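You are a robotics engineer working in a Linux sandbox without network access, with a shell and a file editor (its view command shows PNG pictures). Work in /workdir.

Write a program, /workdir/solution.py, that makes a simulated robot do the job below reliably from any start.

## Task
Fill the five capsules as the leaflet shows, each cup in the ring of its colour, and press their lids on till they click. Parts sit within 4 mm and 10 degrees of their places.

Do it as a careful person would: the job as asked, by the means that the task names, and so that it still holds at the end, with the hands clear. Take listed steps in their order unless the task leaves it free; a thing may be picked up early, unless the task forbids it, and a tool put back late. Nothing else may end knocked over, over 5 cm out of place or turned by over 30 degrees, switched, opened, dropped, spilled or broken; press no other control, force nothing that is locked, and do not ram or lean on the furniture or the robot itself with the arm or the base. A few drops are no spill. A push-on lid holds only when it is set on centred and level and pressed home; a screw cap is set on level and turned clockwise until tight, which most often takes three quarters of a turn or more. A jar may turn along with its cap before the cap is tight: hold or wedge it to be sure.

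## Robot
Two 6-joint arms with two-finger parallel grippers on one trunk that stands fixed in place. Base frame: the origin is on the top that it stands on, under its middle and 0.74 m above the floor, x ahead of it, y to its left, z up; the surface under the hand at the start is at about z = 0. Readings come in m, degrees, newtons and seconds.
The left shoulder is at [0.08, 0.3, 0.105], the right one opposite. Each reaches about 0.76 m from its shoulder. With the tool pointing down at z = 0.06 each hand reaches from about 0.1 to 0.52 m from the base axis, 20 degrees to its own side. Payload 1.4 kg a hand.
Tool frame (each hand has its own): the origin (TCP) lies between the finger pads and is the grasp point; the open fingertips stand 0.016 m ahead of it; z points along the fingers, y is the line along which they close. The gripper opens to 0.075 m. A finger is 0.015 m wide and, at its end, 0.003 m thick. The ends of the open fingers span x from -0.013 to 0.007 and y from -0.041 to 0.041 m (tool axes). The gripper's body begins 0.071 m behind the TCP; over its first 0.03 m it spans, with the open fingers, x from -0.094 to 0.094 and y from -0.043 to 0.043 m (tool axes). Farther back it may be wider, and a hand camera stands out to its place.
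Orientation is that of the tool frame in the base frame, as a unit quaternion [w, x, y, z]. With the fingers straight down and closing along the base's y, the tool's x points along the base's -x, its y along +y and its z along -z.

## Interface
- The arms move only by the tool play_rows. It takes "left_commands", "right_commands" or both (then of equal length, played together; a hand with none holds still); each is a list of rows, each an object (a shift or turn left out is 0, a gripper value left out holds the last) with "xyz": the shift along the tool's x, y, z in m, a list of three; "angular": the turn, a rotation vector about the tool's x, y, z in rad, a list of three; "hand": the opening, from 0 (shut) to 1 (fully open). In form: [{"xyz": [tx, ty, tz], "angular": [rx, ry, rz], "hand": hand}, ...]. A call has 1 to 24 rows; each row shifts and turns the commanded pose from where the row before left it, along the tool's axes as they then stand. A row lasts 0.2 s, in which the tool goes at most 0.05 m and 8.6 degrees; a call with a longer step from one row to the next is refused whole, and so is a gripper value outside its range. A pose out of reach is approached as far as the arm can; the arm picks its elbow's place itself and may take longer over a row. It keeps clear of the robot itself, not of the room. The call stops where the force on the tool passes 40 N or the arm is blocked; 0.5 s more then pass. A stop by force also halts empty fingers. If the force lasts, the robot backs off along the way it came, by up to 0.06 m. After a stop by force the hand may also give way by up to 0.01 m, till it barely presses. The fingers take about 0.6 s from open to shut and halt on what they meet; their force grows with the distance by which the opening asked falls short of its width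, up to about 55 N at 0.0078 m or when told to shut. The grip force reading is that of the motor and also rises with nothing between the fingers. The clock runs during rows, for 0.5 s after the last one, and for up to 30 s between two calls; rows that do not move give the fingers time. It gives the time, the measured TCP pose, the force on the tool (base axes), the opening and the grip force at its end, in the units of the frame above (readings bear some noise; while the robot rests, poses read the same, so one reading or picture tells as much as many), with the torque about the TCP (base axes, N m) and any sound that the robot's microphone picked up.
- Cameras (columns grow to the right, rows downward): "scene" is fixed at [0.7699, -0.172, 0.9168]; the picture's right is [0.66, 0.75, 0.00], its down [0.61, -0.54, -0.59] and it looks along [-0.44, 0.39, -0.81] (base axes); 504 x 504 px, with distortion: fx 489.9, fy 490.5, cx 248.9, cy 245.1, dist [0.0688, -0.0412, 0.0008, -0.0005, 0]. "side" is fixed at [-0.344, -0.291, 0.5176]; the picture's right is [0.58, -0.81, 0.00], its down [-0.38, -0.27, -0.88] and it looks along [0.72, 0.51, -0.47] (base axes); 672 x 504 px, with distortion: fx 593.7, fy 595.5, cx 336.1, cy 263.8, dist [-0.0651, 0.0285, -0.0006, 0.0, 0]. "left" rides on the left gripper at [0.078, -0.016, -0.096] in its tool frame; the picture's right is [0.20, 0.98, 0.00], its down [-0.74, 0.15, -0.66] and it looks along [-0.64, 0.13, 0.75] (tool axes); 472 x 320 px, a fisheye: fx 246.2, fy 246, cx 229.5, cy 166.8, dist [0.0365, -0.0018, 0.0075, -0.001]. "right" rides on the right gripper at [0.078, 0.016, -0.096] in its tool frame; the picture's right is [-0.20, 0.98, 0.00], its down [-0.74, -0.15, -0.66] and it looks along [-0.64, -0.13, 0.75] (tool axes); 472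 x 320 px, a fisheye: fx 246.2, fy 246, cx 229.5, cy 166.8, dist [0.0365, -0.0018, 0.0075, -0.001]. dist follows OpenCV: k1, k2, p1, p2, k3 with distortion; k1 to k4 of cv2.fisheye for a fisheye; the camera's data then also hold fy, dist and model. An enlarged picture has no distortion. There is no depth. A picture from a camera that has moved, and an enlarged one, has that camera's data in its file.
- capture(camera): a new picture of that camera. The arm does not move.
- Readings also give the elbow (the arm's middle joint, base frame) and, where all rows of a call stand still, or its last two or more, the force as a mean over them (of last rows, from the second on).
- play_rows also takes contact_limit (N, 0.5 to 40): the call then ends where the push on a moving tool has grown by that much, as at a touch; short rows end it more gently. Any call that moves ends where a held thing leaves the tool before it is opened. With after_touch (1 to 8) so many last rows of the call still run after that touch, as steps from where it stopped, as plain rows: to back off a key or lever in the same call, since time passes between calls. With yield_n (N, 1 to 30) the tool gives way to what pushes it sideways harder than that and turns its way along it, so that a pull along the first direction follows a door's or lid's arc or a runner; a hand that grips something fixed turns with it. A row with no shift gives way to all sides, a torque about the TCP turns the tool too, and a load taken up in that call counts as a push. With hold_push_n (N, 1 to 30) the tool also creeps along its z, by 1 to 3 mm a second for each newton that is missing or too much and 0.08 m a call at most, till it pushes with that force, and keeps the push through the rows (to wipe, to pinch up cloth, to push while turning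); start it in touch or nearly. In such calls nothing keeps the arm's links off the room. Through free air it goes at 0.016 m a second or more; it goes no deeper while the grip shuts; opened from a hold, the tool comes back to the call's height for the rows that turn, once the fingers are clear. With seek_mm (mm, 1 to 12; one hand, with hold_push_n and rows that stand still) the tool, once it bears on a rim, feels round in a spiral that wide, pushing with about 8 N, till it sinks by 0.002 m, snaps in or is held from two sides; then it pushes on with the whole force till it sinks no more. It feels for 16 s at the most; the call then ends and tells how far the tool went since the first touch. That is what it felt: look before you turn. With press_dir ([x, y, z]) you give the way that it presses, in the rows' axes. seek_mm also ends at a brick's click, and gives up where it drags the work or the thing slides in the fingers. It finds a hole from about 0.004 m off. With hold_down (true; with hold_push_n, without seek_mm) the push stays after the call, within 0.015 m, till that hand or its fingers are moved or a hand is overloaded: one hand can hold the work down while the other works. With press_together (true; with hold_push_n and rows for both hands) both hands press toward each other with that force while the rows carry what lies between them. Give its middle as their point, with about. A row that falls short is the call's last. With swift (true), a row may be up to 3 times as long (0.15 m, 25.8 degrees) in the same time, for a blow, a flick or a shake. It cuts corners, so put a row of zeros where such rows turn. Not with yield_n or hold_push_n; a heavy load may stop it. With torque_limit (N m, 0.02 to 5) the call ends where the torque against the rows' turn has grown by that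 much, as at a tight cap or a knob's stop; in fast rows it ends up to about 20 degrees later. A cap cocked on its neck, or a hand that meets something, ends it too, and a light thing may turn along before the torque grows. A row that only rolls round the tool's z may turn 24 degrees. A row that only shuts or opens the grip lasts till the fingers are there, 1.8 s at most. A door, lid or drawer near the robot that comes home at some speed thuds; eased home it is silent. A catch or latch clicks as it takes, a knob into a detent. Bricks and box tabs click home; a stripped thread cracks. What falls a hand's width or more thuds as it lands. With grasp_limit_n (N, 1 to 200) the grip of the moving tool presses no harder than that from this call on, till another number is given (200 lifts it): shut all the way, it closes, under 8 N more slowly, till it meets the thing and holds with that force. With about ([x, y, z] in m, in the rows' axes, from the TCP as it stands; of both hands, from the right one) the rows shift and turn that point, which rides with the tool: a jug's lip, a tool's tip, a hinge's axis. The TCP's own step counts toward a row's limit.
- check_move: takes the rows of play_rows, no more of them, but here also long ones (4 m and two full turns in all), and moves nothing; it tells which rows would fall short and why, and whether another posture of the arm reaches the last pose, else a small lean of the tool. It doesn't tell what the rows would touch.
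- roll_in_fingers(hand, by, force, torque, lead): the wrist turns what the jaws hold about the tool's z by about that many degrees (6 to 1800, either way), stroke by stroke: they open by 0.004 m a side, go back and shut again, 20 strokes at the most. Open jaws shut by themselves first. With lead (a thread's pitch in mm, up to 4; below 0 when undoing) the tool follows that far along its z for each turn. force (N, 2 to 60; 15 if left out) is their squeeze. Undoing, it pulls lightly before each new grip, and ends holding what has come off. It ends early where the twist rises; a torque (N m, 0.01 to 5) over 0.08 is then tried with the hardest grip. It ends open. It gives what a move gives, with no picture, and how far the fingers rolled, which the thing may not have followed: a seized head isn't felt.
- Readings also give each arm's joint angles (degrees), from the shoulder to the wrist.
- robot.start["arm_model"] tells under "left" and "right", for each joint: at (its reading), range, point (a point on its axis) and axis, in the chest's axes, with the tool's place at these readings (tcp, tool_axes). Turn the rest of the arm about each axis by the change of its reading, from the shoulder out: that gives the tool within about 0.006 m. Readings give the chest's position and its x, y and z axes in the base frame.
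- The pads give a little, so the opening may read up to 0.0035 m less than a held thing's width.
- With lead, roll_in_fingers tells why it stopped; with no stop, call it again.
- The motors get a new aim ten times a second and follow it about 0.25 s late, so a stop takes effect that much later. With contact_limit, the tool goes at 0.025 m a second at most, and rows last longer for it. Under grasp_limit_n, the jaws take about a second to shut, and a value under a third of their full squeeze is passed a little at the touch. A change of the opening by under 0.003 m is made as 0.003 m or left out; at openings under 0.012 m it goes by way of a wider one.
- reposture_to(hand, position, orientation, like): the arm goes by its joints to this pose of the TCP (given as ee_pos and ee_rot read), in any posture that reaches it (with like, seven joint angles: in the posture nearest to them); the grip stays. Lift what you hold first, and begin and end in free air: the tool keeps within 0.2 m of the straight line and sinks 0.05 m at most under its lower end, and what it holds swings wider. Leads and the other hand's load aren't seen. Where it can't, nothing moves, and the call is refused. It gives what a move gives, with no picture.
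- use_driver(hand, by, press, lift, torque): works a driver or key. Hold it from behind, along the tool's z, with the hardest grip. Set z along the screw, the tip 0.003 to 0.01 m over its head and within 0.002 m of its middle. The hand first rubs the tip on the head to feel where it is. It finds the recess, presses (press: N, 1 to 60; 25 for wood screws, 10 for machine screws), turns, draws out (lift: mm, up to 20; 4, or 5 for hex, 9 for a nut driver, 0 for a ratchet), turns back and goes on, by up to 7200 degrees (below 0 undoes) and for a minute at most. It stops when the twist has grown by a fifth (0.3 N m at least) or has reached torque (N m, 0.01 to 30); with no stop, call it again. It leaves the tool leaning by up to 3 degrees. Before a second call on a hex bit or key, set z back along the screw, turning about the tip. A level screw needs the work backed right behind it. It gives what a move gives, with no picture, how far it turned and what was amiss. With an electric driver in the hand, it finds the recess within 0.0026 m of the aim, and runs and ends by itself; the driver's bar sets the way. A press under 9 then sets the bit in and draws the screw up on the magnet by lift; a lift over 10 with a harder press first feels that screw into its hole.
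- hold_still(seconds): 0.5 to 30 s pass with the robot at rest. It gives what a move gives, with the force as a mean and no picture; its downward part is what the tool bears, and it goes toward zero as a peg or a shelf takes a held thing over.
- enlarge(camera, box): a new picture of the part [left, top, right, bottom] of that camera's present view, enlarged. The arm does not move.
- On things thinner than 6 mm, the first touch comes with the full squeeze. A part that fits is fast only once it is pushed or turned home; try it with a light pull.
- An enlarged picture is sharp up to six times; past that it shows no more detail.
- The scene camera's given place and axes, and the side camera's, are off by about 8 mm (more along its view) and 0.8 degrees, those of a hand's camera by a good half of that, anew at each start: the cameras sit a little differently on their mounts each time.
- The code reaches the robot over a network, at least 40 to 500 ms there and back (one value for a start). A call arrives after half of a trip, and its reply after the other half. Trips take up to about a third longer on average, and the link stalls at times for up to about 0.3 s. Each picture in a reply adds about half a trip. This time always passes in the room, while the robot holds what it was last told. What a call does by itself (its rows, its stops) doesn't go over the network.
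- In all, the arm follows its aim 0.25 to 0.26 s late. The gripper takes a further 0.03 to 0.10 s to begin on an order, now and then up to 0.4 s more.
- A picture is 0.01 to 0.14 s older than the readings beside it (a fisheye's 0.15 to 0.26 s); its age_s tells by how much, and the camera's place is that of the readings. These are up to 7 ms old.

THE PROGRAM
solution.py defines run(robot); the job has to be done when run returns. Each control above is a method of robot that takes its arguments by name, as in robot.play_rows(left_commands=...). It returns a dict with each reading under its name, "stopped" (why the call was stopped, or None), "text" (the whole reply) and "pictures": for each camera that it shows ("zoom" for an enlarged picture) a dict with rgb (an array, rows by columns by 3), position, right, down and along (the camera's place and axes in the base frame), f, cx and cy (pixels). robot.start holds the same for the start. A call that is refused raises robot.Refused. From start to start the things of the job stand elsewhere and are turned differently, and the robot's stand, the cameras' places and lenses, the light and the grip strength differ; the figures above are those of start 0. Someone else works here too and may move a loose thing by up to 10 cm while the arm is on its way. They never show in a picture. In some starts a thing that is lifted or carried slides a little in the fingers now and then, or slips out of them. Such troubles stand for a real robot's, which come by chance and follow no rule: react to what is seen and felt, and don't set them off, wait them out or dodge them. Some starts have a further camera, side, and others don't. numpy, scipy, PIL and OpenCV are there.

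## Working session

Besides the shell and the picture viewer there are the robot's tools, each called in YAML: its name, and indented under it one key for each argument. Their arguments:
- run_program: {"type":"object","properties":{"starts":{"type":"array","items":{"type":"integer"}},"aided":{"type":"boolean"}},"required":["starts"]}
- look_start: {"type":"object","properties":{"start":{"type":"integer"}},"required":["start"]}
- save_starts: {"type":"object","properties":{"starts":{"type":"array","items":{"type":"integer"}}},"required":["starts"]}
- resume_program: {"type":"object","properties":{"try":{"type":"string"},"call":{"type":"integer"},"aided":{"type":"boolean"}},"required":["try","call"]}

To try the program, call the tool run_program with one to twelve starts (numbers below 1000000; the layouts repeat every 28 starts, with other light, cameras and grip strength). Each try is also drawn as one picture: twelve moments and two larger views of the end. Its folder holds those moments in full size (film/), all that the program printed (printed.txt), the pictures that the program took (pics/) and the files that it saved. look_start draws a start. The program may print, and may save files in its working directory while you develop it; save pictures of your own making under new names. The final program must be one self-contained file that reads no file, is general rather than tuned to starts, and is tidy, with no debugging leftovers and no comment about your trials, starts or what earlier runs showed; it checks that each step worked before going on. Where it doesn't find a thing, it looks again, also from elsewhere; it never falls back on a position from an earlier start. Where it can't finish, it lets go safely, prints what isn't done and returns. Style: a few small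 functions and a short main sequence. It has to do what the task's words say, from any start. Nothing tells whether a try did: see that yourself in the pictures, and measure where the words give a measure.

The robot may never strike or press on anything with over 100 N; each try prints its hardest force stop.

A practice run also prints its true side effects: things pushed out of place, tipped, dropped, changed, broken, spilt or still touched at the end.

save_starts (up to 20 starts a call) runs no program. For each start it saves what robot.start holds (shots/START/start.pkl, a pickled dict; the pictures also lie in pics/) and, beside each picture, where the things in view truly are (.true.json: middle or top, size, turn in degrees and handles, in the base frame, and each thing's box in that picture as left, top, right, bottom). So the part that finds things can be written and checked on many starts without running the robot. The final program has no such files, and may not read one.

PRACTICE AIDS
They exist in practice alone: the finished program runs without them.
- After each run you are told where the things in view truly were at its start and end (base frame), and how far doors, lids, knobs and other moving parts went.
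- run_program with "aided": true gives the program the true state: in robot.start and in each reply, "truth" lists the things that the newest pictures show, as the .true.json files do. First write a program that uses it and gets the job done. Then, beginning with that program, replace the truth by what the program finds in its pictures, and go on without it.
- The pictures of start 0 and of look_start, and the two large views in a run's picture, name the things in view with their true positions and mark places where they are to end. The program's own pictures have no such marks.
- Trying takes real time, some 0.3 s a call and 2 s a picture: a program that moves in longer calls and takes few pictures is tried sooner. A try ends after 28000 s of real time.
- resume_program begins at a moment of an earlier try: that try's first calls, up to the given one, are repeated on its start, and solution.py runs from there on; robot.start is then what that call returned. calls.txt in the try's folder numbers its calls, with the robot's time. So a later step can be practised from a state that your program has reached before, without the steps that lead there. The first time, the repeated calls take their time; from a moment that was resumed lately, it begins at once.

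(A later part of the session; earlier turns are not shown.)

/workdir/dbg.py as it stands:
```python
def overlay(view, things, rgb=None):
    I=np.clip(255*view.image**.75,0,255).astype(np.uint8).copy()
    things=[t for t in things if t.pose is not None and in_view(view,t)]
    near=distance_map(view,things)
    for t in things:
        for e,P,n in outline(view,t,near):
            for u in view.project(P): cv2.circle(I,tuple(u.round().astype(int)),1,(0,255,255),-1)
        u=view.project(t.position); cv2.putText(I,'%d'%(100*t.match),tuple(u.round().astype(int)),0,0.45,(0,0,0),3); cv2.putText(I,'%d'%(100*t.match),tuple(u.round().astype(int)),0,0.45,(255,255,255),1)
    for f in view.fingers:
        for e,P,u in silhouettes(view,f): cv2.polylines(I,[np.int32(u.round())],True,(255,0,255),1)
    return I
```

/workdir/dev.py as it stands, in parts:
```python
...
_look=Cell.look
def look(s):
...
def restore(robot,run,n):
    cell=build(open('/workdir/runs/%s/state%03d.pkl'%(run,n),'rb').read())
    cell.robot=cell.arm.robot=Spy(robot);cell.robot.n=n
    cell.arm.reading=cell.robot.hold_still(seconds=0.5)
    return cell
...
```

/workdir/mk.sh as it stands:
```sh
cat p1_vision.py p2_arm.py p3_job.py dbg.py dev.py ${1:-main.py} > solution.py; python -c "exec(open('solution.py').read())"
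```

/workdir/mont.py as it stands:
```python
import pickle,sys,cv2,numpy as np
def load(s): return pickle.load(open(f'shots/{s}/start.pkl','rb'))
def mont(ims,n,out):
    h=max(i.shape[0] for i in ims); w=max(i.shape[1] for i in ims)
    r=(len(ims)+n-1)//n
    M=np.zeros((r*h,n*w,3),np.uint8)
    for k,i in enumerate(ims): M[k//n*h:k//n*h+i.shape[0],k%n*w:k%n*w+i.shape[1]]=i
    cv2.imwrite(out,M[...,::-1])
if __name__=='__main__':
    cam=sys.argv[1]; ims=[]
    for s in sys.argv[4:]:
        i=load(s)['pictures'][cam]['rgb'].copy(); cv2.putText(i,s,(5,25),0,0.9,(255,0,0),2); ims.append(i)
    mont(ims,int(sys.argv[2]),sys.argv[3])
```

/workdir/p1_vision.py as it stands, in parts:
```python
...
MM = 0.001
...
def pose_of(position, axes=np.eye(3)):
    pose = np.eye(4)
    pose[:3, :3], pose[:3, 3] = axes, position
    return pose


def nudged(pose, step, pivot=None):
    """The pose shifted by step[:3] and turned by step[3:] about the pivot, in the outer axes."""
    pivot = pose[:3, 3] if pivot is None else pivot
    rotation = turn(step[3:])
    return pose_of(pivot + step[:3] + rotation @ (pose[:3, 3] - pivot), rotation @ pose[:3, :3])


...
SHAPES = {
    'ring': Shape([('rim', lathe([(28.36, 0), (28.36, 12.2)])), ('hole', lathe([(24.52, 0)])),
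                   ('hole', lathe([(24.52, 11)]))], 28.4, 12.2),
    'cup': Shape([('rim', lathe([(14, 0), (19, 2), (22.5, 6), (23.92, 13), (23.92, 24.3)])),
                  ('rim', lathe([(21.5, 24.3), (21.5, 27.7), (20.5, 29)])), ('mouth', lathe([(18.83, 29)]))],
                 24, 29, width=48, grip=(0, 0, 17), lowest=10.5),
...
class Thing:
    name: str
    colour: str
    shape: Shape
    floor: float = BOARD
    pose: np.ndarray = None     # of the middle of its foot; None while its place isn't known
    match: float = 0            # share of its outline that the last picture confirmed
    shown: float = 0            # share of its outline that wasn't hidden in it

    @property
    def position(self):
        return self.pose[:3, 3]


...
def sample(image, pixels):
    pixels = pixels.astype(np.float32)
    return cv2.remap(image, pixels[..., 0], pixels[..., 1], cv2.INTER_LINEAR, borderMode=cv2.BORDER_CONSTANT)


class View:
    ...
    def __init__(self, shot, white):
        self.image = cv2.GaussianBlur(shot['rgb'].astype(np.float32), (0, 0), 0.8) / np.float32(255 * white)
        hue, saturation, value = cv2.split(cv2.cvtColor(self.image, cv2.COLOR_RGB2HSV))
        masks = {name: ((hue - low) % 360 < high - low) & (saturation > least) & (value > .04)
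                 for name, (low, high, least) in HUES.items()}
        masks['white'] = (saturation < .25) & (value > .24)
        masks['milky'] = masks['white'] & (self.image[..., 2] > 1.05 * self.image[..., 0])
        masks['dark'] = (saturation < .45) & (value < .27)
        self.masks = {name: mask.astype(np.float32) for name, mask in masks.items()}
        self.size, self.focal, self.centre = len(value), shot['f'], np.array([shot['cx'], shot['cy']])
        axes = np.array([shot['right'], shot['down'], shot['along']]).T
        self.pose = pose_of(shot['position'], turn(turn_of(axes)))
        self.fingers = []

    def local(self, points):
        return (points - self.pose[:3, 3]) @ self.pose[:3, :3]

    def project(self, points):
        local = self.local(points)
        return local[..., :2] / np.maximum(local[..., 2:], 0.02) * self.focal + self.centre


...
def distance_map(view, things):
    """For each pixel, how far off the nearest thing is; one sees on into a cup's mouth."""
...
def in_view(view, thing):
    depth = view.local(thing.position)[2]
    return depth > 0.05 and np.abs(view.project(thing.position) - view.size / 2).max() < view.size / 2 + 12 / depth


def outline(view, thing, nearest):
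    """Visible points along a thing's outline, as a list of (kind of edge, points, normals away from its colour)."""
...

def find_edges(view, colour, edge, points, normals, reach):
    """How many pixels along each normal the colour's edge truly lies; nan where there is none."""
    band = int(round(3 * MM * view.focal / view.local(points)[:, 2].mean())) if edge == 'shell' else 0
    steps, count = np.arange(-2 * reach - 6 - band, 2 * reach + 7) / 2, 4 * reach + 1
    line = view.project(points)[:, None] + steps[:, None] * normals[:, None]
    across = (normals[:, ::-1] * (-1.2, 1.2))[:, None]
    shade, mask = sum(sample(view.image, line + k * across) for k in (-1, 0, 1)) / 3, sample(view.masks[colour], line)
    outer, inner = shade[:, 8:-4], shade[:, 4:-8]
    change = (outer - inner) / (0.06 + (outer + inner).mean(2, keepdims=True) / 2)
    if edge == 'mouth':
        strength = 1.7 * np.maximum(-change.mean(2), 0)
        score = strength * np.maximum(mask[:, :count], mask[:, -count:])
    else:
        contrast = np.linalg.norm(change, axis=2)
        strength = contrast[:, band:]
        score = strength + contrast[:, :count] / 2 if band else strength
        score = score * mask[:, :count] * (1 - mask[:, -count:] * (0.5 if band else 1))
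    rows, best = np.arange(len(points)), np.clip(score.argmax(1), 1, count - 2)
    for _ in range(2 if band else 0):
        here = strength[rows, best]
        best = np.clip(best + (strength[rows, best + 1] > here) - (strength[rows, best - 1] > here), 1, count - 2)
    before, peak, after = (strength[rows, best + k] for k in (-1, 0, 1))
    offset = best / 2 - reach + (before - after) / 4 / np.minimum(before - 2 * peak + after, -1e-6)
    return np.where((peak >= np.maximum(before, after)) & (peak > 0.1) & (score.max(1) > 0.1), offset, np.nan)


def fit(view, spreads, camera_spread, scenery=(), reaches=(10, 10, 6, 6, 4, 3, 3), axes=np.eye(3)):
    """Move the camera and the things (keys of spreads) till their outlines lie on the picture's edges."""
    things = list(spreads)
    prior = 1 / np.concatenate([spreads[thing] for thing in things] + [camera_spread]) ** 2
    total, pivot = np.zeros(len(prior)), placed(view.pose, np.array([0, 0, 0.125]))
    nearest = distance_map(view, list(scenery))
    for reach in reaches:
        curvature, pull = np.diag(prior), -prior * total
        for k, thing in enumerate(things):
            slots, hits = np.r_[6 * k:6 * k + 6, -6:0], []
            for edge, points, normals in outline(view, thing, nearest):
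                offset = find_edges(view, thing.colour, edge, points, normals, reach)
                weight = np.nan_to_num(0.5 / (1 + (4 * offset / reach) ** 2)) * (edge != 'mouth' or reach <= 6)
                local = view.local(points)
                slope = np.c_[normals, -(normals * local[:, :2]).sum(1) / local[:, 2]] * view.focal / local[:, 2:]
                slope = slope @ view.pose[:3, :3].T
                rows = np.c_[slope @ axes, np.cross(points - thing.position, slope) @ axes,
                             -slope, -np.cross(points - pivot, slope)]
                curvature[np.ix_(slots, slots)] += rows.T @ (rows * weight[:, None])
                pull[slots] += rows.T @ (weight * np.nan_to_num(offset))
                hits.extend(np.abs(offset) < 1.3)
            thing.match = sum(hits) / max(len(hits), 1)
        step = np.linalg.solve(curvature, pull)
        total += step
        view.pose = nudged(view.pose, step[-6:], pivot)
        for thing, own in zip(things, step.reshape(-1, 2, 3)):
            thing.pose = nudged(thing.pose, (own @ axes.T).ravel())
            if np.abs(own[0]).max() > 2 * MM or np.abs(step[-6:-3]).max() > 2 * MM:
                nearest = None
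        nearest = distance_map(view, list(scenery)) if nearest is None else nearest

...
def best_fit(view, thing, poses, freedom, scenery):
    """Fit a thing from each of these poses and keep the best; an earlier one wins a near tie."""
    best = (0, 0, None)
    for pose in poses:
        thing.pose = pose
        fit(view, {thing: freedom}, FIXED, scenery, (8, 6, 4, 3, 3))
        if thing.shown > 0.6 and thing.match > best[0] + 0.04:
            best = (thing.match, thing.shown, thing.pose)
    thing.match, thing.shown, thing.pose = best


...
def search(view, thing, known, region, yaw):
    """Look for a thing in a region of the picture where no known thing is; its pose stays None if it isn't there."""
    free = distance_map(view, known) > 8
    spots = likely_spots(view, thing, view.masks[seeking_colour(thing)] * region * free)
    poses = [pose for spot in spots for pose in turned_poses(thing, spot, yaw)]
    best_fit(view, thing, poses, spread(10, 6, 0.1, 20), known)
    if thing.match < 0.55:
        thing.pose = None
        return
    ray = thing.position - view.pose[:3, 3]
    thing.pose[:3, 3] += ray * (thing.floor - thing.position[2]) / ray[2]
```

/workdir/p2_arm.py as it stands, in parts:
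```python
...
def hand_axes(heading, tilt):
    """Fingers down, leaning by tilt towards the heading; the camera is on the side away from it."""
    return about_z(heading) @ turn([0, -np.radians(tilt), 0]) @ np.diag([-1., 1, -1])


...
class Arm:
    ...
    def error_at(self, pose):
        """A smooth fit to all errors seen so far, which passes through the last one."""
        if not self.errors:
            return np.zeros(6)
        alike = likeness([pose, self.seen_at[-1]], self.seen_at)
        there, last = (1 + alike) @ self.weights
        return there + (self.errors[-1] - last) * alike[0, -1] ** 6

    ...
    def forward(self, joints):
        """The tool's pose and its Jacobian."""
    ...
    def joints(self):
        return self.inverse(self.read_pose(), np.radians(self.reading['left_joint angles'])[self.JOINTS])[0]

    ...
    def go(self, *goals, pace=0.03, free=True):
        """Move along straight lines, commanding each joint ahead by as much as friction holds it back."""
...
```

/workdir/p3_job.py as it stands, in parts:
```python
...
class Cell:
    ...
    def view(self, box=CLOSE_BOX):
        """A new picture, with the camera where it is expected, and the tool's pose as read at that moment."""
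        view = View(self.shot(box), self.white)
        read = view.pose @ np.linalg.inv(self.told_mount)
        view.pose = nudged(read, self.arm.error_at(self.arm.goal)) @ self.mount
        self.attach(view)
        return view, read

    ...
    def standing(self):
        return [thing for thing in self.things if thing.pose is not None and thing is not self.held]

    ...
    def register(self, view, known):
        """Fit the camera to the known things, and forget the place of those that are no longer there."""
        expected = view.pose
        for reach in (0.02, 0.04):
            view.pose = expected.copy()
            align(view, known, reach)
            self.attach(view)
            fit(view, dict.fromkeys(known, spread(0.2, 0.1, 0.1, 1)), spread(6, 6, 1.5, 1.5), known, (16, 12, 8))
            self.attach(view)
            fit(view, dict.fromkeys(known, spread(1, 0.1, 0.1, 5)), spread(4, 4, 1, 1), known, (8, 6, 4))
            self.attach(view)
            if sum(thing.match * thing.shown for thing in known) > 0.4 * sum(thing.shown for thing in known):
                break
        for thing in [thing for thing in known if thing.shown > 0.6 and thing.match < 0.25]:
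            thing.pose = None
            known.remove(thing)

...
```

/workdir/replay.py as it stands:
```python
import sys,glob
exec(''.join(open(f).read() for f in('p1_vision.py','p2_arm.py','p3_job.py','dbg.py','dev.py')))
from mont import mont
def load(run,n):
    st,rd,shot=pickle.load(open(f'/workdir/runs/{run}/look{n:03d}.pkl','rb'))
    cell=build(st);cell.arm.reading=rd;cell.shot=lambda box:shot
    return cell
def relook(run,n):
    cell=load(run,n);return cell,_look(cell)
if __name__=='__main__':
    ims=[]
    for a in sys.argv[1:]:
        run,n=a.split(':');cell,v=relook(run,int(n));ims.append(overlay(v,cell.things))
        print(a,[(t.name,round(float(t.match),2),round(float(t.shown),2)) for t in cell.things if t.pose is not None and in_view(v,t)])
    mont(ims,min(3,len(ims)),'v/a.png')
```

View /workdir/v/a.png

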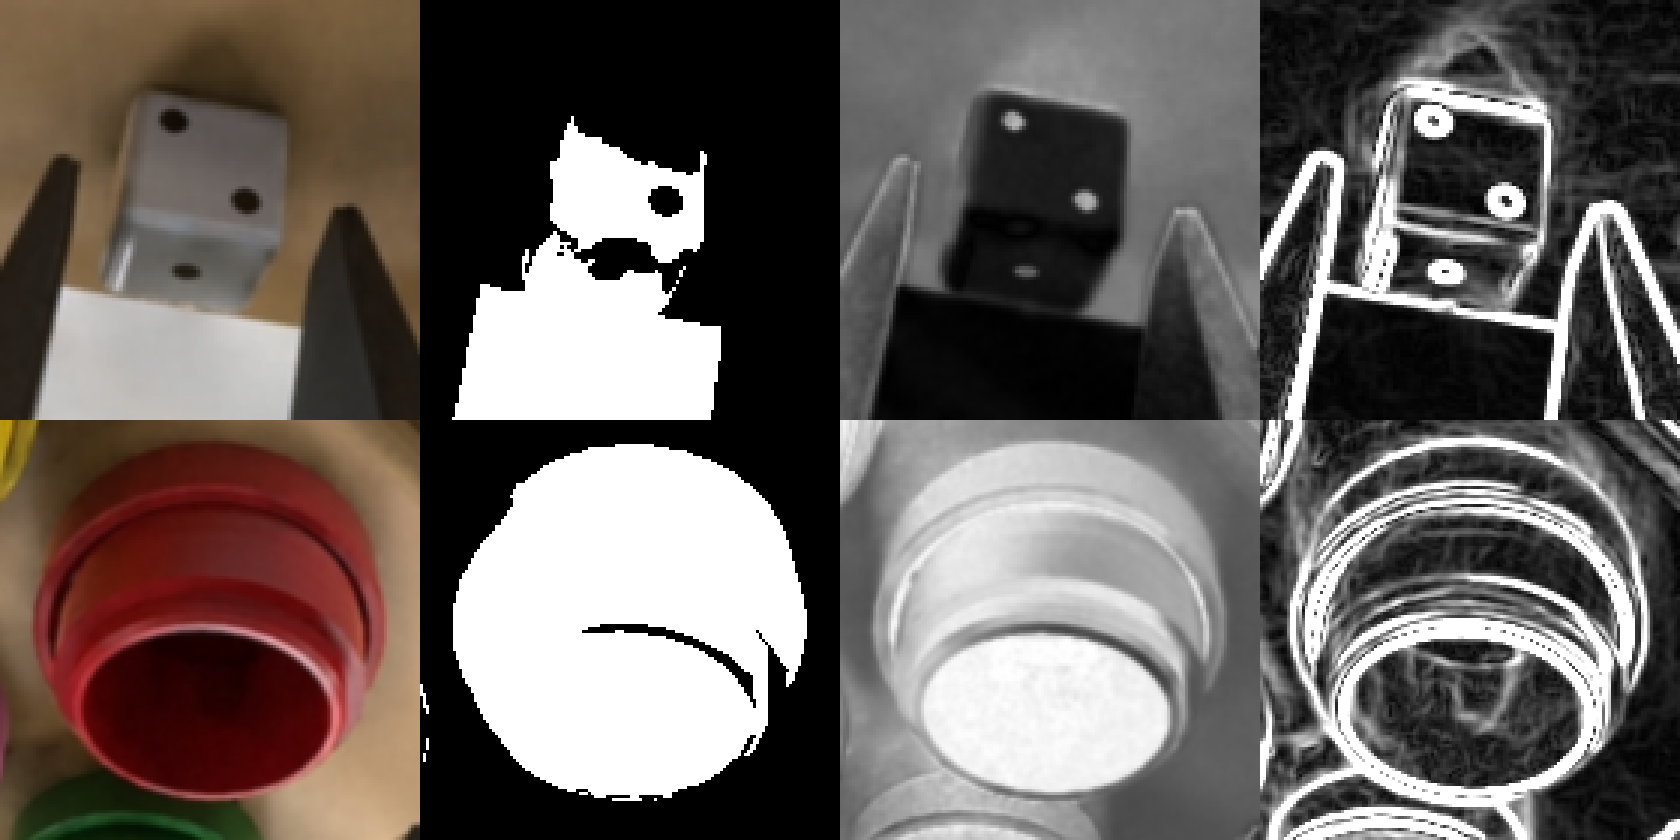

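```bash
cd /workdir; python - <<'EOF'
s=open('p1_vision.py').read()
s=s.replace("""        masks['white'] = (saturation < .25) & (value > .24)
        masks['milky'] = masks['white'] & (self.image[..., 2] > 1.05 * self.image[..., 0])
""","""        masks['white'] = (saturation < .27) & (value > .13)
        masks['milky'] = masks['white'] & (value > .3) & (self.image[..., 2] > 1.05 * self.image[..., 0])
""")
a=s.index('def find_edges');b=s.index('def fit(')
s=s[:a]+'''def find_edges(view, colour, edge, points, normals, reach):
    """How many pixels along each normal the colour's edge truly lies (nan where there is none),
    and whether the colour is there on the inner and on the outer side."""
    band = int(round(3 * MM * view.focal / view.local(points)[:, 2].mean())) if edge == 'shell' else 0
    steps, count = np.arange(-2 * reach - 12 - band, 2 * reach + 7) / 2, 4 * reach + 1
    line = view.project(points)[:, None] + steps[:, None] * normals[:, None]
    across = (normals[:, ::-1] * (-1.2, 1.2))[:, None]
    shade, mask = sum(sample(view.image, line + k * across) for k in (-1, 0, 1)) / 3, sample(view.masks[colour], line)
    inside, outside = np.maximum(mask[:, 6:6 + count], 0.7 * mask[:, :count]), mask[:, -count:]
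    outer, inner = shade[:, 14:-4], shade[:, 10:-8]
    change = (outer - inner) / (0.04 + (outer + inner).mean(2, keepdims=True) / 2)
    if edge == 'mouth':
        strength = 1.7 * np.maximum(-change.mean(2), 0)
        inside, outside = np.maximum(inside, outside), 0 * outside
        score = strength * inside
    else:
        contrast = np.linalg.norm(change, axis=2)
        strength = contrast[:, band:]
        score = strength + contrast[:, :count] / 2 if band else strength
        score = score * inside * (1 - outside * (0.5 if band else 1))
    rows, best = np.arange(len(points)), np.clip(score.argmax(1), 1, count - 2)
    for _ in range(2 if band else 1):
        here = strength[rows, best]
        best = np.clip(best + (strength[rows, best + 1] > here) - (strength[rows, best - 1] > here), 1, count - 2)
    before, peak, after = (strength[rows, best + k] for k in (-1, 0, 1))
    offset = best / 2 - reach + (before - after) / 4 / np.minimum(before - 2 * peak + after, -1e-6)
    offset[(peak < np.maximum(before, after)) | (peak < 0.09) | (score.max(1) < 0.07)] = np.nan
    return offset, inside[:, 2 * reach] > 0.5, outside[:, 2 * reach] > 0.5


'''+s[b:]
s=s.replace("slots, hits = np.r_[6 * k:6 * k + 6, -6:0], []","slots, counts = np.r_[6 * k:6 * k + 6, -6:0], np.array([0, 0, 0, 1e-6])")
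s=s.replace("offset = find_edges(view, thing.colour","offset, inside, outside = find_edges(view, thing.colour")
s=s.replace("""                hits.extend(np.abs(offset) < 1.3)
            thing.match = sum(hits) / max(len(hits), 1)
""","""                hit = np.abs(offset) < 1.3
                counts += hit.sum(), inside.sum(), np.sum(inside & outside & ~hit), len(points)
            hits, coloured, blended, _ = counts / counts[3]
            thing.match, thing.cover = hits / max(1 - blended, 0.7), coloured
""")
s=s.replace("""    shown: float = 0 ""","""    cover: float = 0            # share of its outline along which its colour was seen
    shown: float = 0 """)
s=s.replace("np.nan_to_num(0.5 / (1 + (4 * offset / reach) ** 2)) * (edge != 'mouth' or reach <= 6)","np.nan_to_num(EDGE_WEIGHT / (1 + (4 * offset / reach) ** 2))")
s=s.replace("def fit(","EDGE_WEIGHT = 0.2\n\n\ndef fit(")
s=s.replace("scenery, (8, 6, 4, 3, 3))","scenery, (12, 8, 6, 4, 3, 3))")
s=s.replace("free = distance_map(view, known) > 8","free = distance_map(view, [other for other in known if other.shape is not SHAPES['ring']]) > 8")
open('p1_vision.py','w').write(s)
s=open('p3_job.py').read()
s=s.replace("thing.shown > 0.6 and thing.match < 0.25]","thing.shown > 0.6 and thing.match < 0.3 and thing.cover < 0.6]")
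open('p3_job.py','w').write(s)
EOF
python replay.py 010_start1:211 010_start1:217 010_start1:221
```

```text
010_start1:211 [('pink ring', 0.75, 0.22), ('blue ring', 0.72, 0.17), ('green ring', 0.9, 0.24), ('yellow ring', 0.88, 0.39), ('red ring', 0.96, 0.33), ('pink cup', 0.93, 0.69), ('blue cup', 0.48, 0.07), ('green cup', 0.88, 1.0), ('yellow cup', 1.0, 1.0), ('red cup', 0.56, 1.0), ('car', 0.75, 0.36), ('duck', 0.0, 0.0), ('ball', 0.0, 0.0)]
010_start1:217 [('blue ring', 0.96, 0.19), ('blue cup', 0.92, 0.48), ('lid', 1.0, 0.23), ('lid', 1.0, 0.58), ('die', 0.93, 1.0), ('star', 0.88, 1.0)]
010_start1:221 [('blue ring', 0.96, 0.19), ('blue cup', 0.93, 0.43), ('lid', 1.0, 0.21), ('lid', 1.0, 0.64), ('die', 0.81, 1.0), ('star', 0.84, 1.0)]
```

```bash
cd /workdir; cat > t8.py <<'EOF'
from replay import *
def zoomed(c,v,t,half=80,Z=4):
    u=v.project(t.position+[0,0,t.shape.height*.0006]);x0,y0=np.clip(u-half,0,472-2*half).astype(int)
    I=cv2.resize(np.uint8(np.clip(v.image[y0:y0+2*half,x0:x0+2*half]**.7,0,1)*255),None,fx=Z,fy=Z,interpolation=cv2.INTER_CUBIC)
    fs=v.fingers;v.fingers=fs[:1] if t is c.held else fs
    near=distance_map(v,[x for x in c.standing() if in_view(v,x)]);
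    for e,P,n in outline(v,t,near):
        o,i,ou=find_edges(v,t.colour,e,P,n,3)
        for p,k,nn in zip(v.project(P),o,n):
            q=(p-[x0,y0]+.5)*Z;cv2.circle(I,tuple(q.astype(int)),2,(255,255,255) if np.isnan(k) else (0,255,0) if abs(k)<1.3 else (0,0,255),-1)
            if not np.isnan(k): cv2.line(I,tuple(q.astype(int)),tuple((q+k*nn*Z).astype(int)),(255,255,0),1)
    return I
if __name__=='__main__':
    ims=[]
    for a in sys.argv[1:]:
        run,n,name=a.split(':');c,v=relook(run,int(n));t=c.held if name=='held' else [t for t in c.things if t.name==name][0];print(t.match,t.cover,t.shown)
        ims.append(zoomed(c,v,t,80,3))
    mont(ims,min(3,len(ims)),'v/a.png')
EOF
python t8.py "010_start1:211:red cup" "010_start1:211:yellow cup" 010_start1:221:die
```

```text
0.5565217342911154 0.9999999924812031 1.0
0.9999999912280703 0.9999999922480621 1.0
0.8095237966742254 0.9999999873417723 1.0
```

View /workdir/v/a.png

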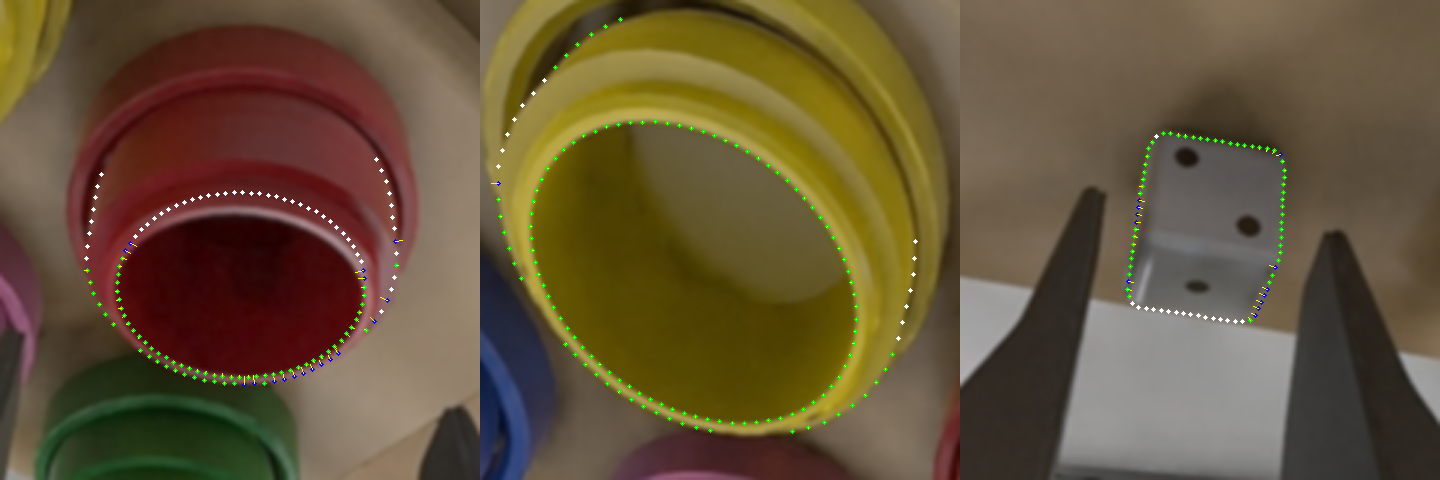

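resume_program:
  try: "009_start1"
  call: 209

```text
start 1: the program crashed; ended at 347 s after 14 calls; force stops 0; side effects: none; picture: runs/011_start1/film.png
truly, at the start (base frame, m): capsule holder middle [0.368, 0.141, 0.024], turned -135.0 degrees; green capsule cup middle [0.54, 0.367, 0.021], turned -135.0 degrees; toy duck middle [0.549, 0.269, 0.017], turned -135.0 degrees; pink capsule cup middle [0.637, 0.357, 0.021], turned -135.0 degrees; toy die middle [0.284, 0.004, 0.015], turned -135.0 degrees; blue capsule cup middle [0.583, 0.411, 0.021], turned -135.0 degrees; toy car middle [0.506, 0.226, 0.014], turned -135.0 degrees; red capsule cup middle [0.452, 0.279, 0.021], turned -135.0 degrees; star eraser middle [0.241, -0.041, 0.014], turned -135.0 degrees; yellow capsule cup middle [0.496, 0.323, 0.021], turned -135.0 degrees; bouncy ball middle [0.593, 0.313, 0.017], turned -135.0 degrees; clear capsule lid middle [0.152, -0.128, 0.019], turned -135.0 degrees; clear capsule lid middle [0.23, 0.057, 0.019], turned -135.0 degrees; clear capsule lid middle [0.186, 0.013, 0.019], turned -135.0 degrees; clear capsule lid middle [0.142, -0.03, 0.019], turned -135.0 degrees; clear capsule lid middle [0.098, -0.074, 0.019], turned -135.0 degrees
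truly, at the end (base frame, m): capsule holder middle [0.368, 0.141, 0.024], turned -135.0 degrees; green capsule cup middle [0.438, 0.166, 0.043], turned -155.0 degrees; toy duck middle [0.549, 0.269, 0.017], turned -135.0 degrees; pink capsule cup middle [0.389, 0.119, 0.043], turned -150.0 degrees; toy die middle [0.284, 0.004, 0.015], turned -135.0 degrees; blue capsule cup middle [0.342, 0.07, 0.043], turned 179.0 degrees; toy car middle [0.506, 0.226, 0.014], turned -135.0 degrees; red capsule cup middle [0.368, 0.187, 0.044], turned -154.0 degrees; star eraser middle [0.241, -0.041, 0.014], turned -135.0 degrees; yellow capsule cup middle [0.323, 0.14, 0.043], turned -167.0 degrees; bouncy ball middle [0.593, 0.313, 0.017], turned -135.0 degrees; clear capsule lid middle [0.152, -0.128, 0.019], turned -135.0 degrees; clear capsule lid middle [0.23, 0.057, 0.019], turned -135.0 degrees; clear capsule lid middle [0.186, 0.013, 0.019], turned -135.0 degrees; clear capsule lid middle [0.142, -0.03, 0.019], turned -135.0 degrees; clear capsule lid middle [0.098, -0.074, 0.019], turned -135.0 degrees
 [211] look 0.3s miss [ 0.2  0.2  0.  -0.3 -0.3  0.1] jump [ 0.6 -0.3 -0.1  0.2  0.4  0. ]   red ring?0.29
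 [212] grip 29.0 -> 29.3 mm, 0.1 N
 [214] look 0.2s miss [ 2.7 -0.4 -1.4  0.   0.6  0.3] jump [-0.4  0.2 -0.   0.1 -0.3  0.2]   
 [216] look 0.2s miss [ 0.9  0.9  2.1 -0.3 -0.3  0.4] jump [-1.1 -1.1 -0.3  0.3  0.3 -0.2]   
 [219] look 0.2s miss [-0.2 -0.5  0.8 -0.2 -0.1 -0.2] jump [-0.3  0.2 -0.   0.2  0.1  0.1]   die?0.28
 [223] look 0.3s miss [-0.3 -1.1  0.8  0.1 -0.1 -0.4] jump [ 1.3  0.9 -0.3 -0.3  0.1  0.3]  -die 
Traceback (most recent call last):
  File "solution.py", line 911, in run
    set_toy(cell,c);save(cell,c+' toy')
    ~~~~~~~^^^^^^^^
  File "solution.py", line 895, in set_toy
    cell.pick(toy,goal())
    ~~~~~~~~~^^^^^^^^^^^^
  File "solution.py", line 777, in pick
    self.steer(lambda: thing.pose @ grasp, 1.2 * MM)
    ~~~~~~~~~~^^^^^^^^^^^^^^^^^^^^^^^^^^^^^^^^^^^^^^
  File "solution.py", line 764, in steer
    if distance(target(), self.arm.pose) < 1.3 * tolerance:
                ~~~~~~^^
  File "solution.py", line 777, in <lambda>
    self.steer(lambda: thing.pose @ grasp, 1.2 * MM)
                       ~~~~~~~~~~~^~~~~~~
ValueError: matmul: Input operand 0 does not have enough dimensions (has 0, gufunc core with signature (n?,k),(k,m?)->(n?,m?) requires 1)
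```

```bash
cd /workdir; sh mk.sh
```

```text
(no output)
```

resume_program:
  try: "009_start1"
  call: 209

```text
start 1: the program crashed; ended at 617 s after 173 calls; force stops 0; side effects: capsule yellow is still touched; picture: runs/012_start1/film.png
truly, at the start (base frame, m): capsule holder middle [0.368, 0.141, 0.024], turned -135.0 degrees; green capsule cup middle [0.54, 0.367, 0.021], turned -135.0 degrees; toy duck middle [0.549, 0.269, 0.017], turned -135.0 degrees; pink capsule cup middle [0.637, 0.357, 0.021], turned -135.0 degrees; toy die middle [0.284, 0.004, 0.015], turned -135.0 degrees; blue capsule cup middle [0.583, 0.411, 0.021], turned -135.0 degrees; toy car middle [0.506, 0.226, 0.014], turned -135.0 degrees; red capsule cup middle [0.452, 0.279, 0.021], turned -135.0 degrees; star eraser middle [0.241, -0.041, 0.014], turned -135.0 degrees; yellow capsule cup middle [0.496, 0.323, 0.021], turned -135.0 degrees; bouncy ball middle [0.593, 0.313, 0.017], turned -135.0 degrees; clear capsule lid middle [0.152, -0.128, 0.019], turned -135.0 degrees; clear capsule lid middle [0.23, 0.057, 0.019], turned -135.0 degrees; clear capsule lid middle [0.186, 0.013, 0.019], turned -135.0 degrees; clear capsule lid middle [0.142, -0.03, 0.019], turned -135.0 degrees; clear capsule lid middle [0.098, -0.074, 0.019], turned -135.0 degrees
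truly, at the end (base frame, m): capsule holder middle [0.368, 0.141, 0.024], turned -135.0 degrees; green capsule cup middle [0.438, 0.166, 0.043], turned -155.0 degrees; toy duck middle [0.441, 0.16, 0.043], turned -120.0 degrees; pink capsule cup middle [0.39, 0.118, 0.043], turned -150.0 degrees; toy die middle [0.385, 0.114, 0.04], turned -134.0 degrees; blue capsule cup middle [0.341, 0.071, 0.043], turned 178.0 degrees; toy car middle [0.336, 0.075, 0.039], turned -135.0 degrees; red capsule cup middle [0.369, 0.187, 0.044], turned -154.0 degrees; star eraser middle [0.245, -0.049, 0.013], turned -136.0 degrees; yellow capsule cup middle [0.242, -0.044, 0.035], turned 155.0 degrees; bouncy ball middle [0.242, -0.048, 0.035], turned 167.0 degrees; clear capsule lid middle [0.152, -0.128, 0.019], turned -135.0 degrees; clear capsule lid middle [0.23, 0.057, 0.019], turned -135.0 degrees; clear capsule lid middle [0.186, 0.013, 0.019], turned -135.0 degrees; clear capsule lid middle [0.142, -0.031, 0.019], turned -135.0 degrees; clear capsule lid middle [0.098, -0.074, 0.019], turned -135.0 degrees
 4.3  0.2 22.8  0.2  0.1] m0.56  
 [362] look 1.5s miss [-2.   1.4 -1.4  0.5  0.3 -0.2] jump [ 0.  -0.2  0.  -0.1 -0.1 -0. ] hold [ 4.3  0.  22.8 -0.4  0.6] m0.64  red cup?0.42
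   ask 0.018 toy above floor [ 3.1 -1.8 19.9] tip below mouth -1.2 F [0.9, 0.4, 1.1]
 [364] look 1.3s miss [-1.5  1.2 -0.8  0.5  0.5 -0.2] jump [-0.1 -0.   0.1 -0.1 -0.   0.1] hold [ 4.3  0.  22.8 -0.4  0.6] m0.39 +die red cup?0.43 ball?0.39
   ask 0.013 toy above floor [ 2.8 -1.4 14.2] tip below mouth 4.5 F [1.1, -0.3, 0.5]
 [366] look 1.3s miss [-1.5  1.7 -0.7  0.3  0.4 -0.2] jump [ 0.3 -0.3 -0.  -0.2  0.   0.1] hold [ 4.3  0.  22.8 -0.4  0.4] m0.15  red cup?0.44 ball?0.15
   ask 0.009 toy above floor [ 2.9 -1.7 10.1] tip below mouth 8.6 F [0.5, 0.5, 1.7]
 [368] look 1.3s miss [-3.3  2.8 -2.6  0.4  0.6 -0.2] jump [ 0.4 -0.   0.4  0.1 -0.2  0. ] hold [ 4.3  0.  22.8 -0.6  0.5] m0.27  red cup?0.45 ball?0.27
   ask 0.005 toy above floor [ 4.8 -2.5  8.3] tip below mouth 10.7 F [0.1, -0.3, 2.8]
 [370] grip 26.5 -> 23.2 mm, 0.1 N
 [372] grip 60.0 -> 23.9 mm, 0.0 N
 [374] look 1.1s miss [-2.4  5.8  2.1  0.2  2.   0.5] jump [-0.9 -1.5 -0.   0.4 -0.6  0.1]  -pink cup -die -ball pink ring?0.11 yellow cup?0.27
== yellow toy: call 374, t=597
 [375] grip 36.0 -> 24.1 mm, 0.1 N
 [377] look 0.2s miss [-1.8  3.7  3.7  0.  -0.5 -0.2] jump [ 0.7 -0.5  0.1  0.   0.2 -0. ]   
 [382] look 0.4s miss [ -1.4   6.5 -11.8   2.8   1.6   0.3] jump [-2.3 -1.3  2.5 -0.9 -0.5 -0.4]  -star 
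Traceback (most recent call last):
  File "solution.py", line 921, in run
    set_toy(cell,c);save(cell,c+' toy')
    ~~~~~~~^^^^^^^^
  File "solution.py", line 905, in set_toy
    cell.pick(toy,goal())
    ~~~~~~~~~^^^^^^^^^^^^
  File "solution.py", line 786, in pick
    self.steer(lambda: raised(thing.pose @ grasp, above), 2 * MM)
    ~~~~~~~~~~^^^^^^^^^^^^^^^^^^^^^^^^^^^^^^^^^^^^^^^^^^^^^^^^^^^
  File "solution.py", line 774, in steer
    if distance(target(), self.arm.pose) < 1.3 * tolerance:
                ~~~~~~^^
  File "solution.py", line 786, in <lambda>
    self.steer(lambda: raised(thing.pose @ grasp, above), 2 * MM)
                              ~~~~~~~~~~~^~~~~~~
ValueError: matmul: Input operand 0 does not have enough dimensions (has 0, gufunc core with signature (n?,k),(k,m?)->(n?,m?) requires 1)
```

```bash
cd /workdir; grep -v "^Trace\|^  File\|^    [a-z~]" runs/012_start1/printed.txt | cut -c1-170 | sed 's/red cup?0...//; s/look [0-9.]*s //' | head -72
```

```text
 [211] miss [ 0.4  0.1 -0.1 -0.3 -0.2  0.1] jump [ 0.5 -0.2  0.   0.2  0.3 -0. ]  +red cup 
 [212] grip 29.0 -> 29.3 mm, 0.1 N
 [214] miss [ 3.  -0.2 -1.5  0.4  0.6  0.4] jump [-1.   0.9 -0.2 -0.2 -0.3  0.1]   
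 [216] miss [ 0.9  1.9  0.6 -0.2 -0.1  0.2] jump [-0.2 -1.4  1.1  0.1  0.2 -0.1]   
 [218] miss [ 0.1  0.7  1.  -0.2 -0.1  0. ] jump [-0.1  0.4 -1.1  0.3 -0.   0.1]   
 [222] miss [-0.2 -0.2  0.6 -0.  -0.1 -0.2] jump [ 1.1  0.8 -0.5  0.2  0.1  0.3]   
 [223] grip 0.0 -> 17.5 mm, 14.8 N
 [224] miss [ 1.3 -0.1  0.4 -0.1  0.   0.1] jump [-0.3 -0.1  0.   0.1  0.  -0. ]   
 [226] miss [ 0.8 -2.3 -0.9 -1.   0.3 -0.4] jump [ 1.2  0.3  1.1  0.6 -0.6  0.3] hold [ 3.7  0.6 25.4 -0.3 -0.9] m0.41  die?0.41
 [228] miss [-0.4 -0.1  0.4 -0.4 -0.3  0. ] jump [ 0.7  0.6 -0.   0.1  0.3 -0.1] hold [ 4.   0.3 25.7  0.3 -0.4] m1.00  
 [230] miss [-0.5  0.3 -3.2  0.1 -0.   0. ] jump [-0.3  0.2  0.1  0.1  0.1  0.1] hold [ 4.   0.3 25.7  0.   0.1] m0.96  
   ask 0.018 toy above floor [ 1.9 -0.7 21.5] tip below mouth -5.3 F [3.2, -1.3, 0.3]
 [232] grip 20.5 -> 20.5 mm, 0.1 N
 [234] grip 60.0 -> 60.5 mm, 0.0 N
 [236] miss [-49.   25.  -10.    8.1  15.9  -0.1] jump [-1.5 -1.4  3.4  0.4  0.4 -0.6]   
== pink toy: call 236, t=366
 [237] grip 23.0 -> 22.9 mm, 0.0 N
 [239] miss [-2.2  2.7  7.   0.7  1.   0.7] jump [-2.5  0.  -2.6 -0.9 -1.3 -0.1]   
 [244] miss [-2.8 -0.5  1.  -0.3 -0.5  0. ] jump [ 2.1  0.5 -1.1  0.2  0.5 -0. ]   
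 [249] miss [ 0.9 -0.7  2.2 -0.1 -0.3  0.1] jump [-0.2  0.4 -0.2  0.   0.2 -0.1]   
 [252] miss [ 0.2  0.1 -0.2 -0.2 -0.1  0.1] jump [0. 0. 0. 0. 0. 0.]   
 [253] grip 0.0 -> 14.2 mm, 14.6 N
 [254] miss [-1.1  0.3  0.8  0.   0.2 -0. ] jump [ 0.1  0.   0.2 -0.2 -0.1  0.1]   
 [256] miss [ 0.9  2.7  1.6  0.5 -0.6 -1. ] jump [ 0.5 -2.3 -2.8  0.   0.5  0.8] hold [ 3.2  0.3 23.7  0.3  0.4] m0.48  
 [260] miss [ 2.   1.6  1.1 -0.2 -0.5  0.1] jump [-1.8 -1.  -0.6  0.3  0.4  0. ] hold [ 2.9  0.7 23.3  0.2 -0.5] m0.81  
 [262] miss [ 0.2 -0.4  0.5 -0.1  0.4  0.5] jump [-0.1 -0.1  0.2  0.1 -0.3 -0.4] hold [ 2.9  0.7 23.4 -0.5 -0.1] m0.52  
 [264] miss [ 1.4 -0.8  0.5 -0.5  0.2  0.3] jump [-0.  -0.1 -0.1 -0.1 -0.2 -0.2] hold [ 2.9  0.7 23.4 -0.2 -0.4] m0.28  car?0.28
   ask 0.018 toy above floor [-1.3  1.3 18.4] tip below mouth 0.8 F [-0.1, -0.2, 1.0]
 [266] miss [ 0.8 -0.2  0.3 -0.2  0.   0.1] jump [ 0.2  0.4  0.   0.  -0.  -0. ] hold [ 2.9  0.7 23.4 -0.1 -0.1] m0.28  car?0.28
   ask 0.013 toy above floor [-1.2  0.  13.5] tip below mouth 5.6 F [0.6, -0.1, 1.7]
 [268] miss [ 0.4 -0.7  0.7 -0.2  0.  -0.1] jump [ 0.  -0.1  0.7 -0.1 -0.1  0. ] hold [ 2.9  0.7 23.4 -0.  -0.1] m0.28  car?0.28
   ask 0.009 toy above floor [-0.7  0.5  9. ] tip below mouth 10.0 F [-0.4, 0.8, 0.5]
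 [270] miss [-0.6 -0.1  0.6 -0.4 -0.1 -0.1] jump [ 0.2  0.2 -0.6  0.1  0.1  0.2] hold [ 2.9  0.7 23.4  0.1 -0.2] m0.32  car?0.32
   ask 0.005 toy above floor [0.2 0.1 4.9] tip below mouth 13.9 F [0.0, -0.7, 1.6]
 [272] grip 14.5 -> 14.2 mm, 14.8 N
 [274] grip 60.0 -> 60.1 mm, 0.1 N
 [276] miss [-77.4  59.6   1.4  12.6  17.3  -0.4] jump [0. 0. 0. 0. 0. 0.]   
== blue toy: call 276, t=430
 [277] grip 23.0 -> 23.0 mm, 0.0 N
 [279] miss [ 0.5  0.2 -2.7 -0.8  1.5 -0.2] jump [-0.   0.3 -4.   1.1 -0.7  0.2]   
 [284] miss [ 2.2 -1.3  0.   1.  -0.4  0.1] jump [-1.8  1.7  0.9 -1.2 -0.   0. ]   
 [289] miss [ 2.6  0.7  1.1  0.6 -0.8 -0.6] jump [-0.3  0.2  1.2 -0.7  0.3  0.3]   
 [291] miss [ 0.3 -0.6  0.9  0.8  0.4 -0.1] jump [-0.7  0.5 -0.4 -0.8 -0.3  0.1]   
 [296] miss [-0.8  1.6 -1.4 -0.  -0.2  0. ] jump [ 0.4 -1.6  1.3 -0.   0.1 -0. ]   
 [300] miss [-1.5  2.4  0.8  0.1  0.   0. ] jump [ 1.  -2.5  0.2  0.   0.2 -0.2]   
 [305] miss [ 1.9 -0.3  1.3  0.6  0.   0.2] jump [-1.   0.1 -0.3 -0.7 -0.3 -0.2]   
 [306] grip 0.0 -> 10.6 mm, 19.5 N
 [307] miss [ 1.   3.2 -3.1 -0.9  1.8 -0. ] jump [-2.8 -3.6  0.8  1.1 -1.  -0.1]   
 [309] miss [-2.5 -2.8 -6.9  1.2  1.2 -0.2] jump [ 1.2  2.9  0.2 -1.  -0.   0.5] hold [-0.8  1.  33.9 -1.3  1.4] m0.83  die?0.21
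 [314] miss [-1.4  0.4  1.8  0.2  0.2 -0. ] jump [ 0.9  1.5 -1.3  0.   0.   0.3] hold [-0.8  0.8 34.  -0.   0.4] m0.64 -die 
 [319] miss [ 0.8  0.5 -0.   0.1  0.   0. ] jump [-1.1 -2.7  0.1 -0.1 -0.  -0.3] hold [-0.8  0.8 34.   0.   0.2] m0.64  
 [321] miss [ 0.9 -0.   0.4  0.1 -0.1  0.3] jump [-0.   0.2  0.  -0.1 -0.1 -0. ] hold [-0.9  1.4 33.8 -0.1  0.2] m0.43  
   ask 0.018 toy above floor [-1.7 -0.2 18.1] tip below mouth -7.8 F [0.0, -0.7, 0.9]
 [323] miss [ 0.2 -0.  -0.1 -0.1 -0.2  0.2] jump [ 0.2 -0.1 -0.   0.   0.  -0.1] hold [-4.5  1.9 30.7  0.2  0.2] m0.69  
   ask 0.013 toy above floor [ 0.4  1.6 17.5] tip below mouth -3.0 F [0.2, -0.2, 1.0]
 [325] grip 14.5 -> 14.8 mm, 0.1 N
 [327] grip 60.0 -> 60.1 mm, 0.0 N
 [329] miss [-56.8  20.   18.4   6.5  19.6  -0.4] jump [0. 0. 0. 0. 0. 0.]   
== green toy: call 329, t=515
 [330] grip 35.0 -> 36.2 mm, 0.1 N
 [332] miss [  2.3   1.  -13.6  -0.1   1.7  -0.4] jump [-1.9 -0.1 -0.5  0.   0.1 -0. ]   
 [337] miss [ 1.1  0.2  1.7  0.2 -0.3  0.3] jump [-0.7  1.3  0.1 -0.   0.   0. ]   
 [342] miss [-2.   0.5  0.5 -0.   0.1 -0.2] jump [ 2.  -1.   0.4 -0.  -0.1  0. ]   
 [347] miss [ 0.4  1.9  2.4 -0.1 -0.2 -0. ] jump [-0.2 -0.3 -0.2 -0.  -0.   0. ]   
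 [351] miss [-0.4  2.5  0.6 -0.1  0.1  0. ] jump [ 0.5 -2.6 -0.1  0.  -0.1  0. ]   
 [352] grip 0.0 -> 22.7 mm, 14.0 N
 [353] miss [ 0.8 -2.1  0.4  0.1  0.1 -0.1] jump [-0.6  2.3 -0.9 -0.  -0.   0. ]   
 [355] miss [ -5.4   2.7 -10.    1.    1.5  -0.1] jump [ 0.2 -0.9  1.8  0.2  0.1 -0.1] hold [ 4.3  0.1 22.8 -1.4  1.2] m0.67 -car -duck 
 [360] miss [-0.4 -0.8  0.1  0.  -0.1  0. ] jump [ 0.7  0.8 -0.2  0.   0.2 -0.1] hold [ 4.3  0.2 22.8  0.2  0.1] m0.56  
 [362] miss [-2.   1.4 -1.4  0.5  0.3 -0.2] jump [ 0.  -0.2  0.  -0.1 -0.1 -0. ] hold [ 4.3  0.  22.8 -0.4  0.6] m0.64  
   ask 0.018 toy above floor [ 3.1 -1.8 19.9] tip below mouth -1.2 F [0.9, 0.4, 1.1]
 [364] miss [-1.5  1.2 -0.8  0.5  0.5 -0.2] jump [-0.1 -0.   0.1 -0.1 -0.   0.1] hold [ 4.3  0.  22.8 -0.4  0.6] m0.39 +die  ball?0.39
```

```bash
cd /workdir; cat > main.py <<'EOF'
def run(robot):
    cell=restore(robot,'009_start1',209);A=cell.arm
    cell.look();cell.things=[t for t in cell.things if t.name!='red cup' and t.pose is not None]
    T=pose_of([.39,.15,.115],hand_axes(-25,15));A.go(T);_look(cell)
    q0=A.joints();base=None;sc=np.radians([.3,.3,.3,.6,.6,.6])
    for k in (1,2,3,4,3,2,1,0,-1,0,1,0,1,5,-3,5,-3):
        R=A.forward(q0+k*sc)[0];A.go(nudged(R,A.error_at(R)),pace=.01);_look(cell)
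        q=A.joints();e=A.errors[-1];base=e if base is None else base
        print(k,np.degrees(q-q0).round(2).tolist(),(e-base)*U,np.degrees(np.linalg.solve(A.forward(q)[1],e-base)).round(2).tolist())
EOF
sh mk.sh
```

```text
(no output)
```

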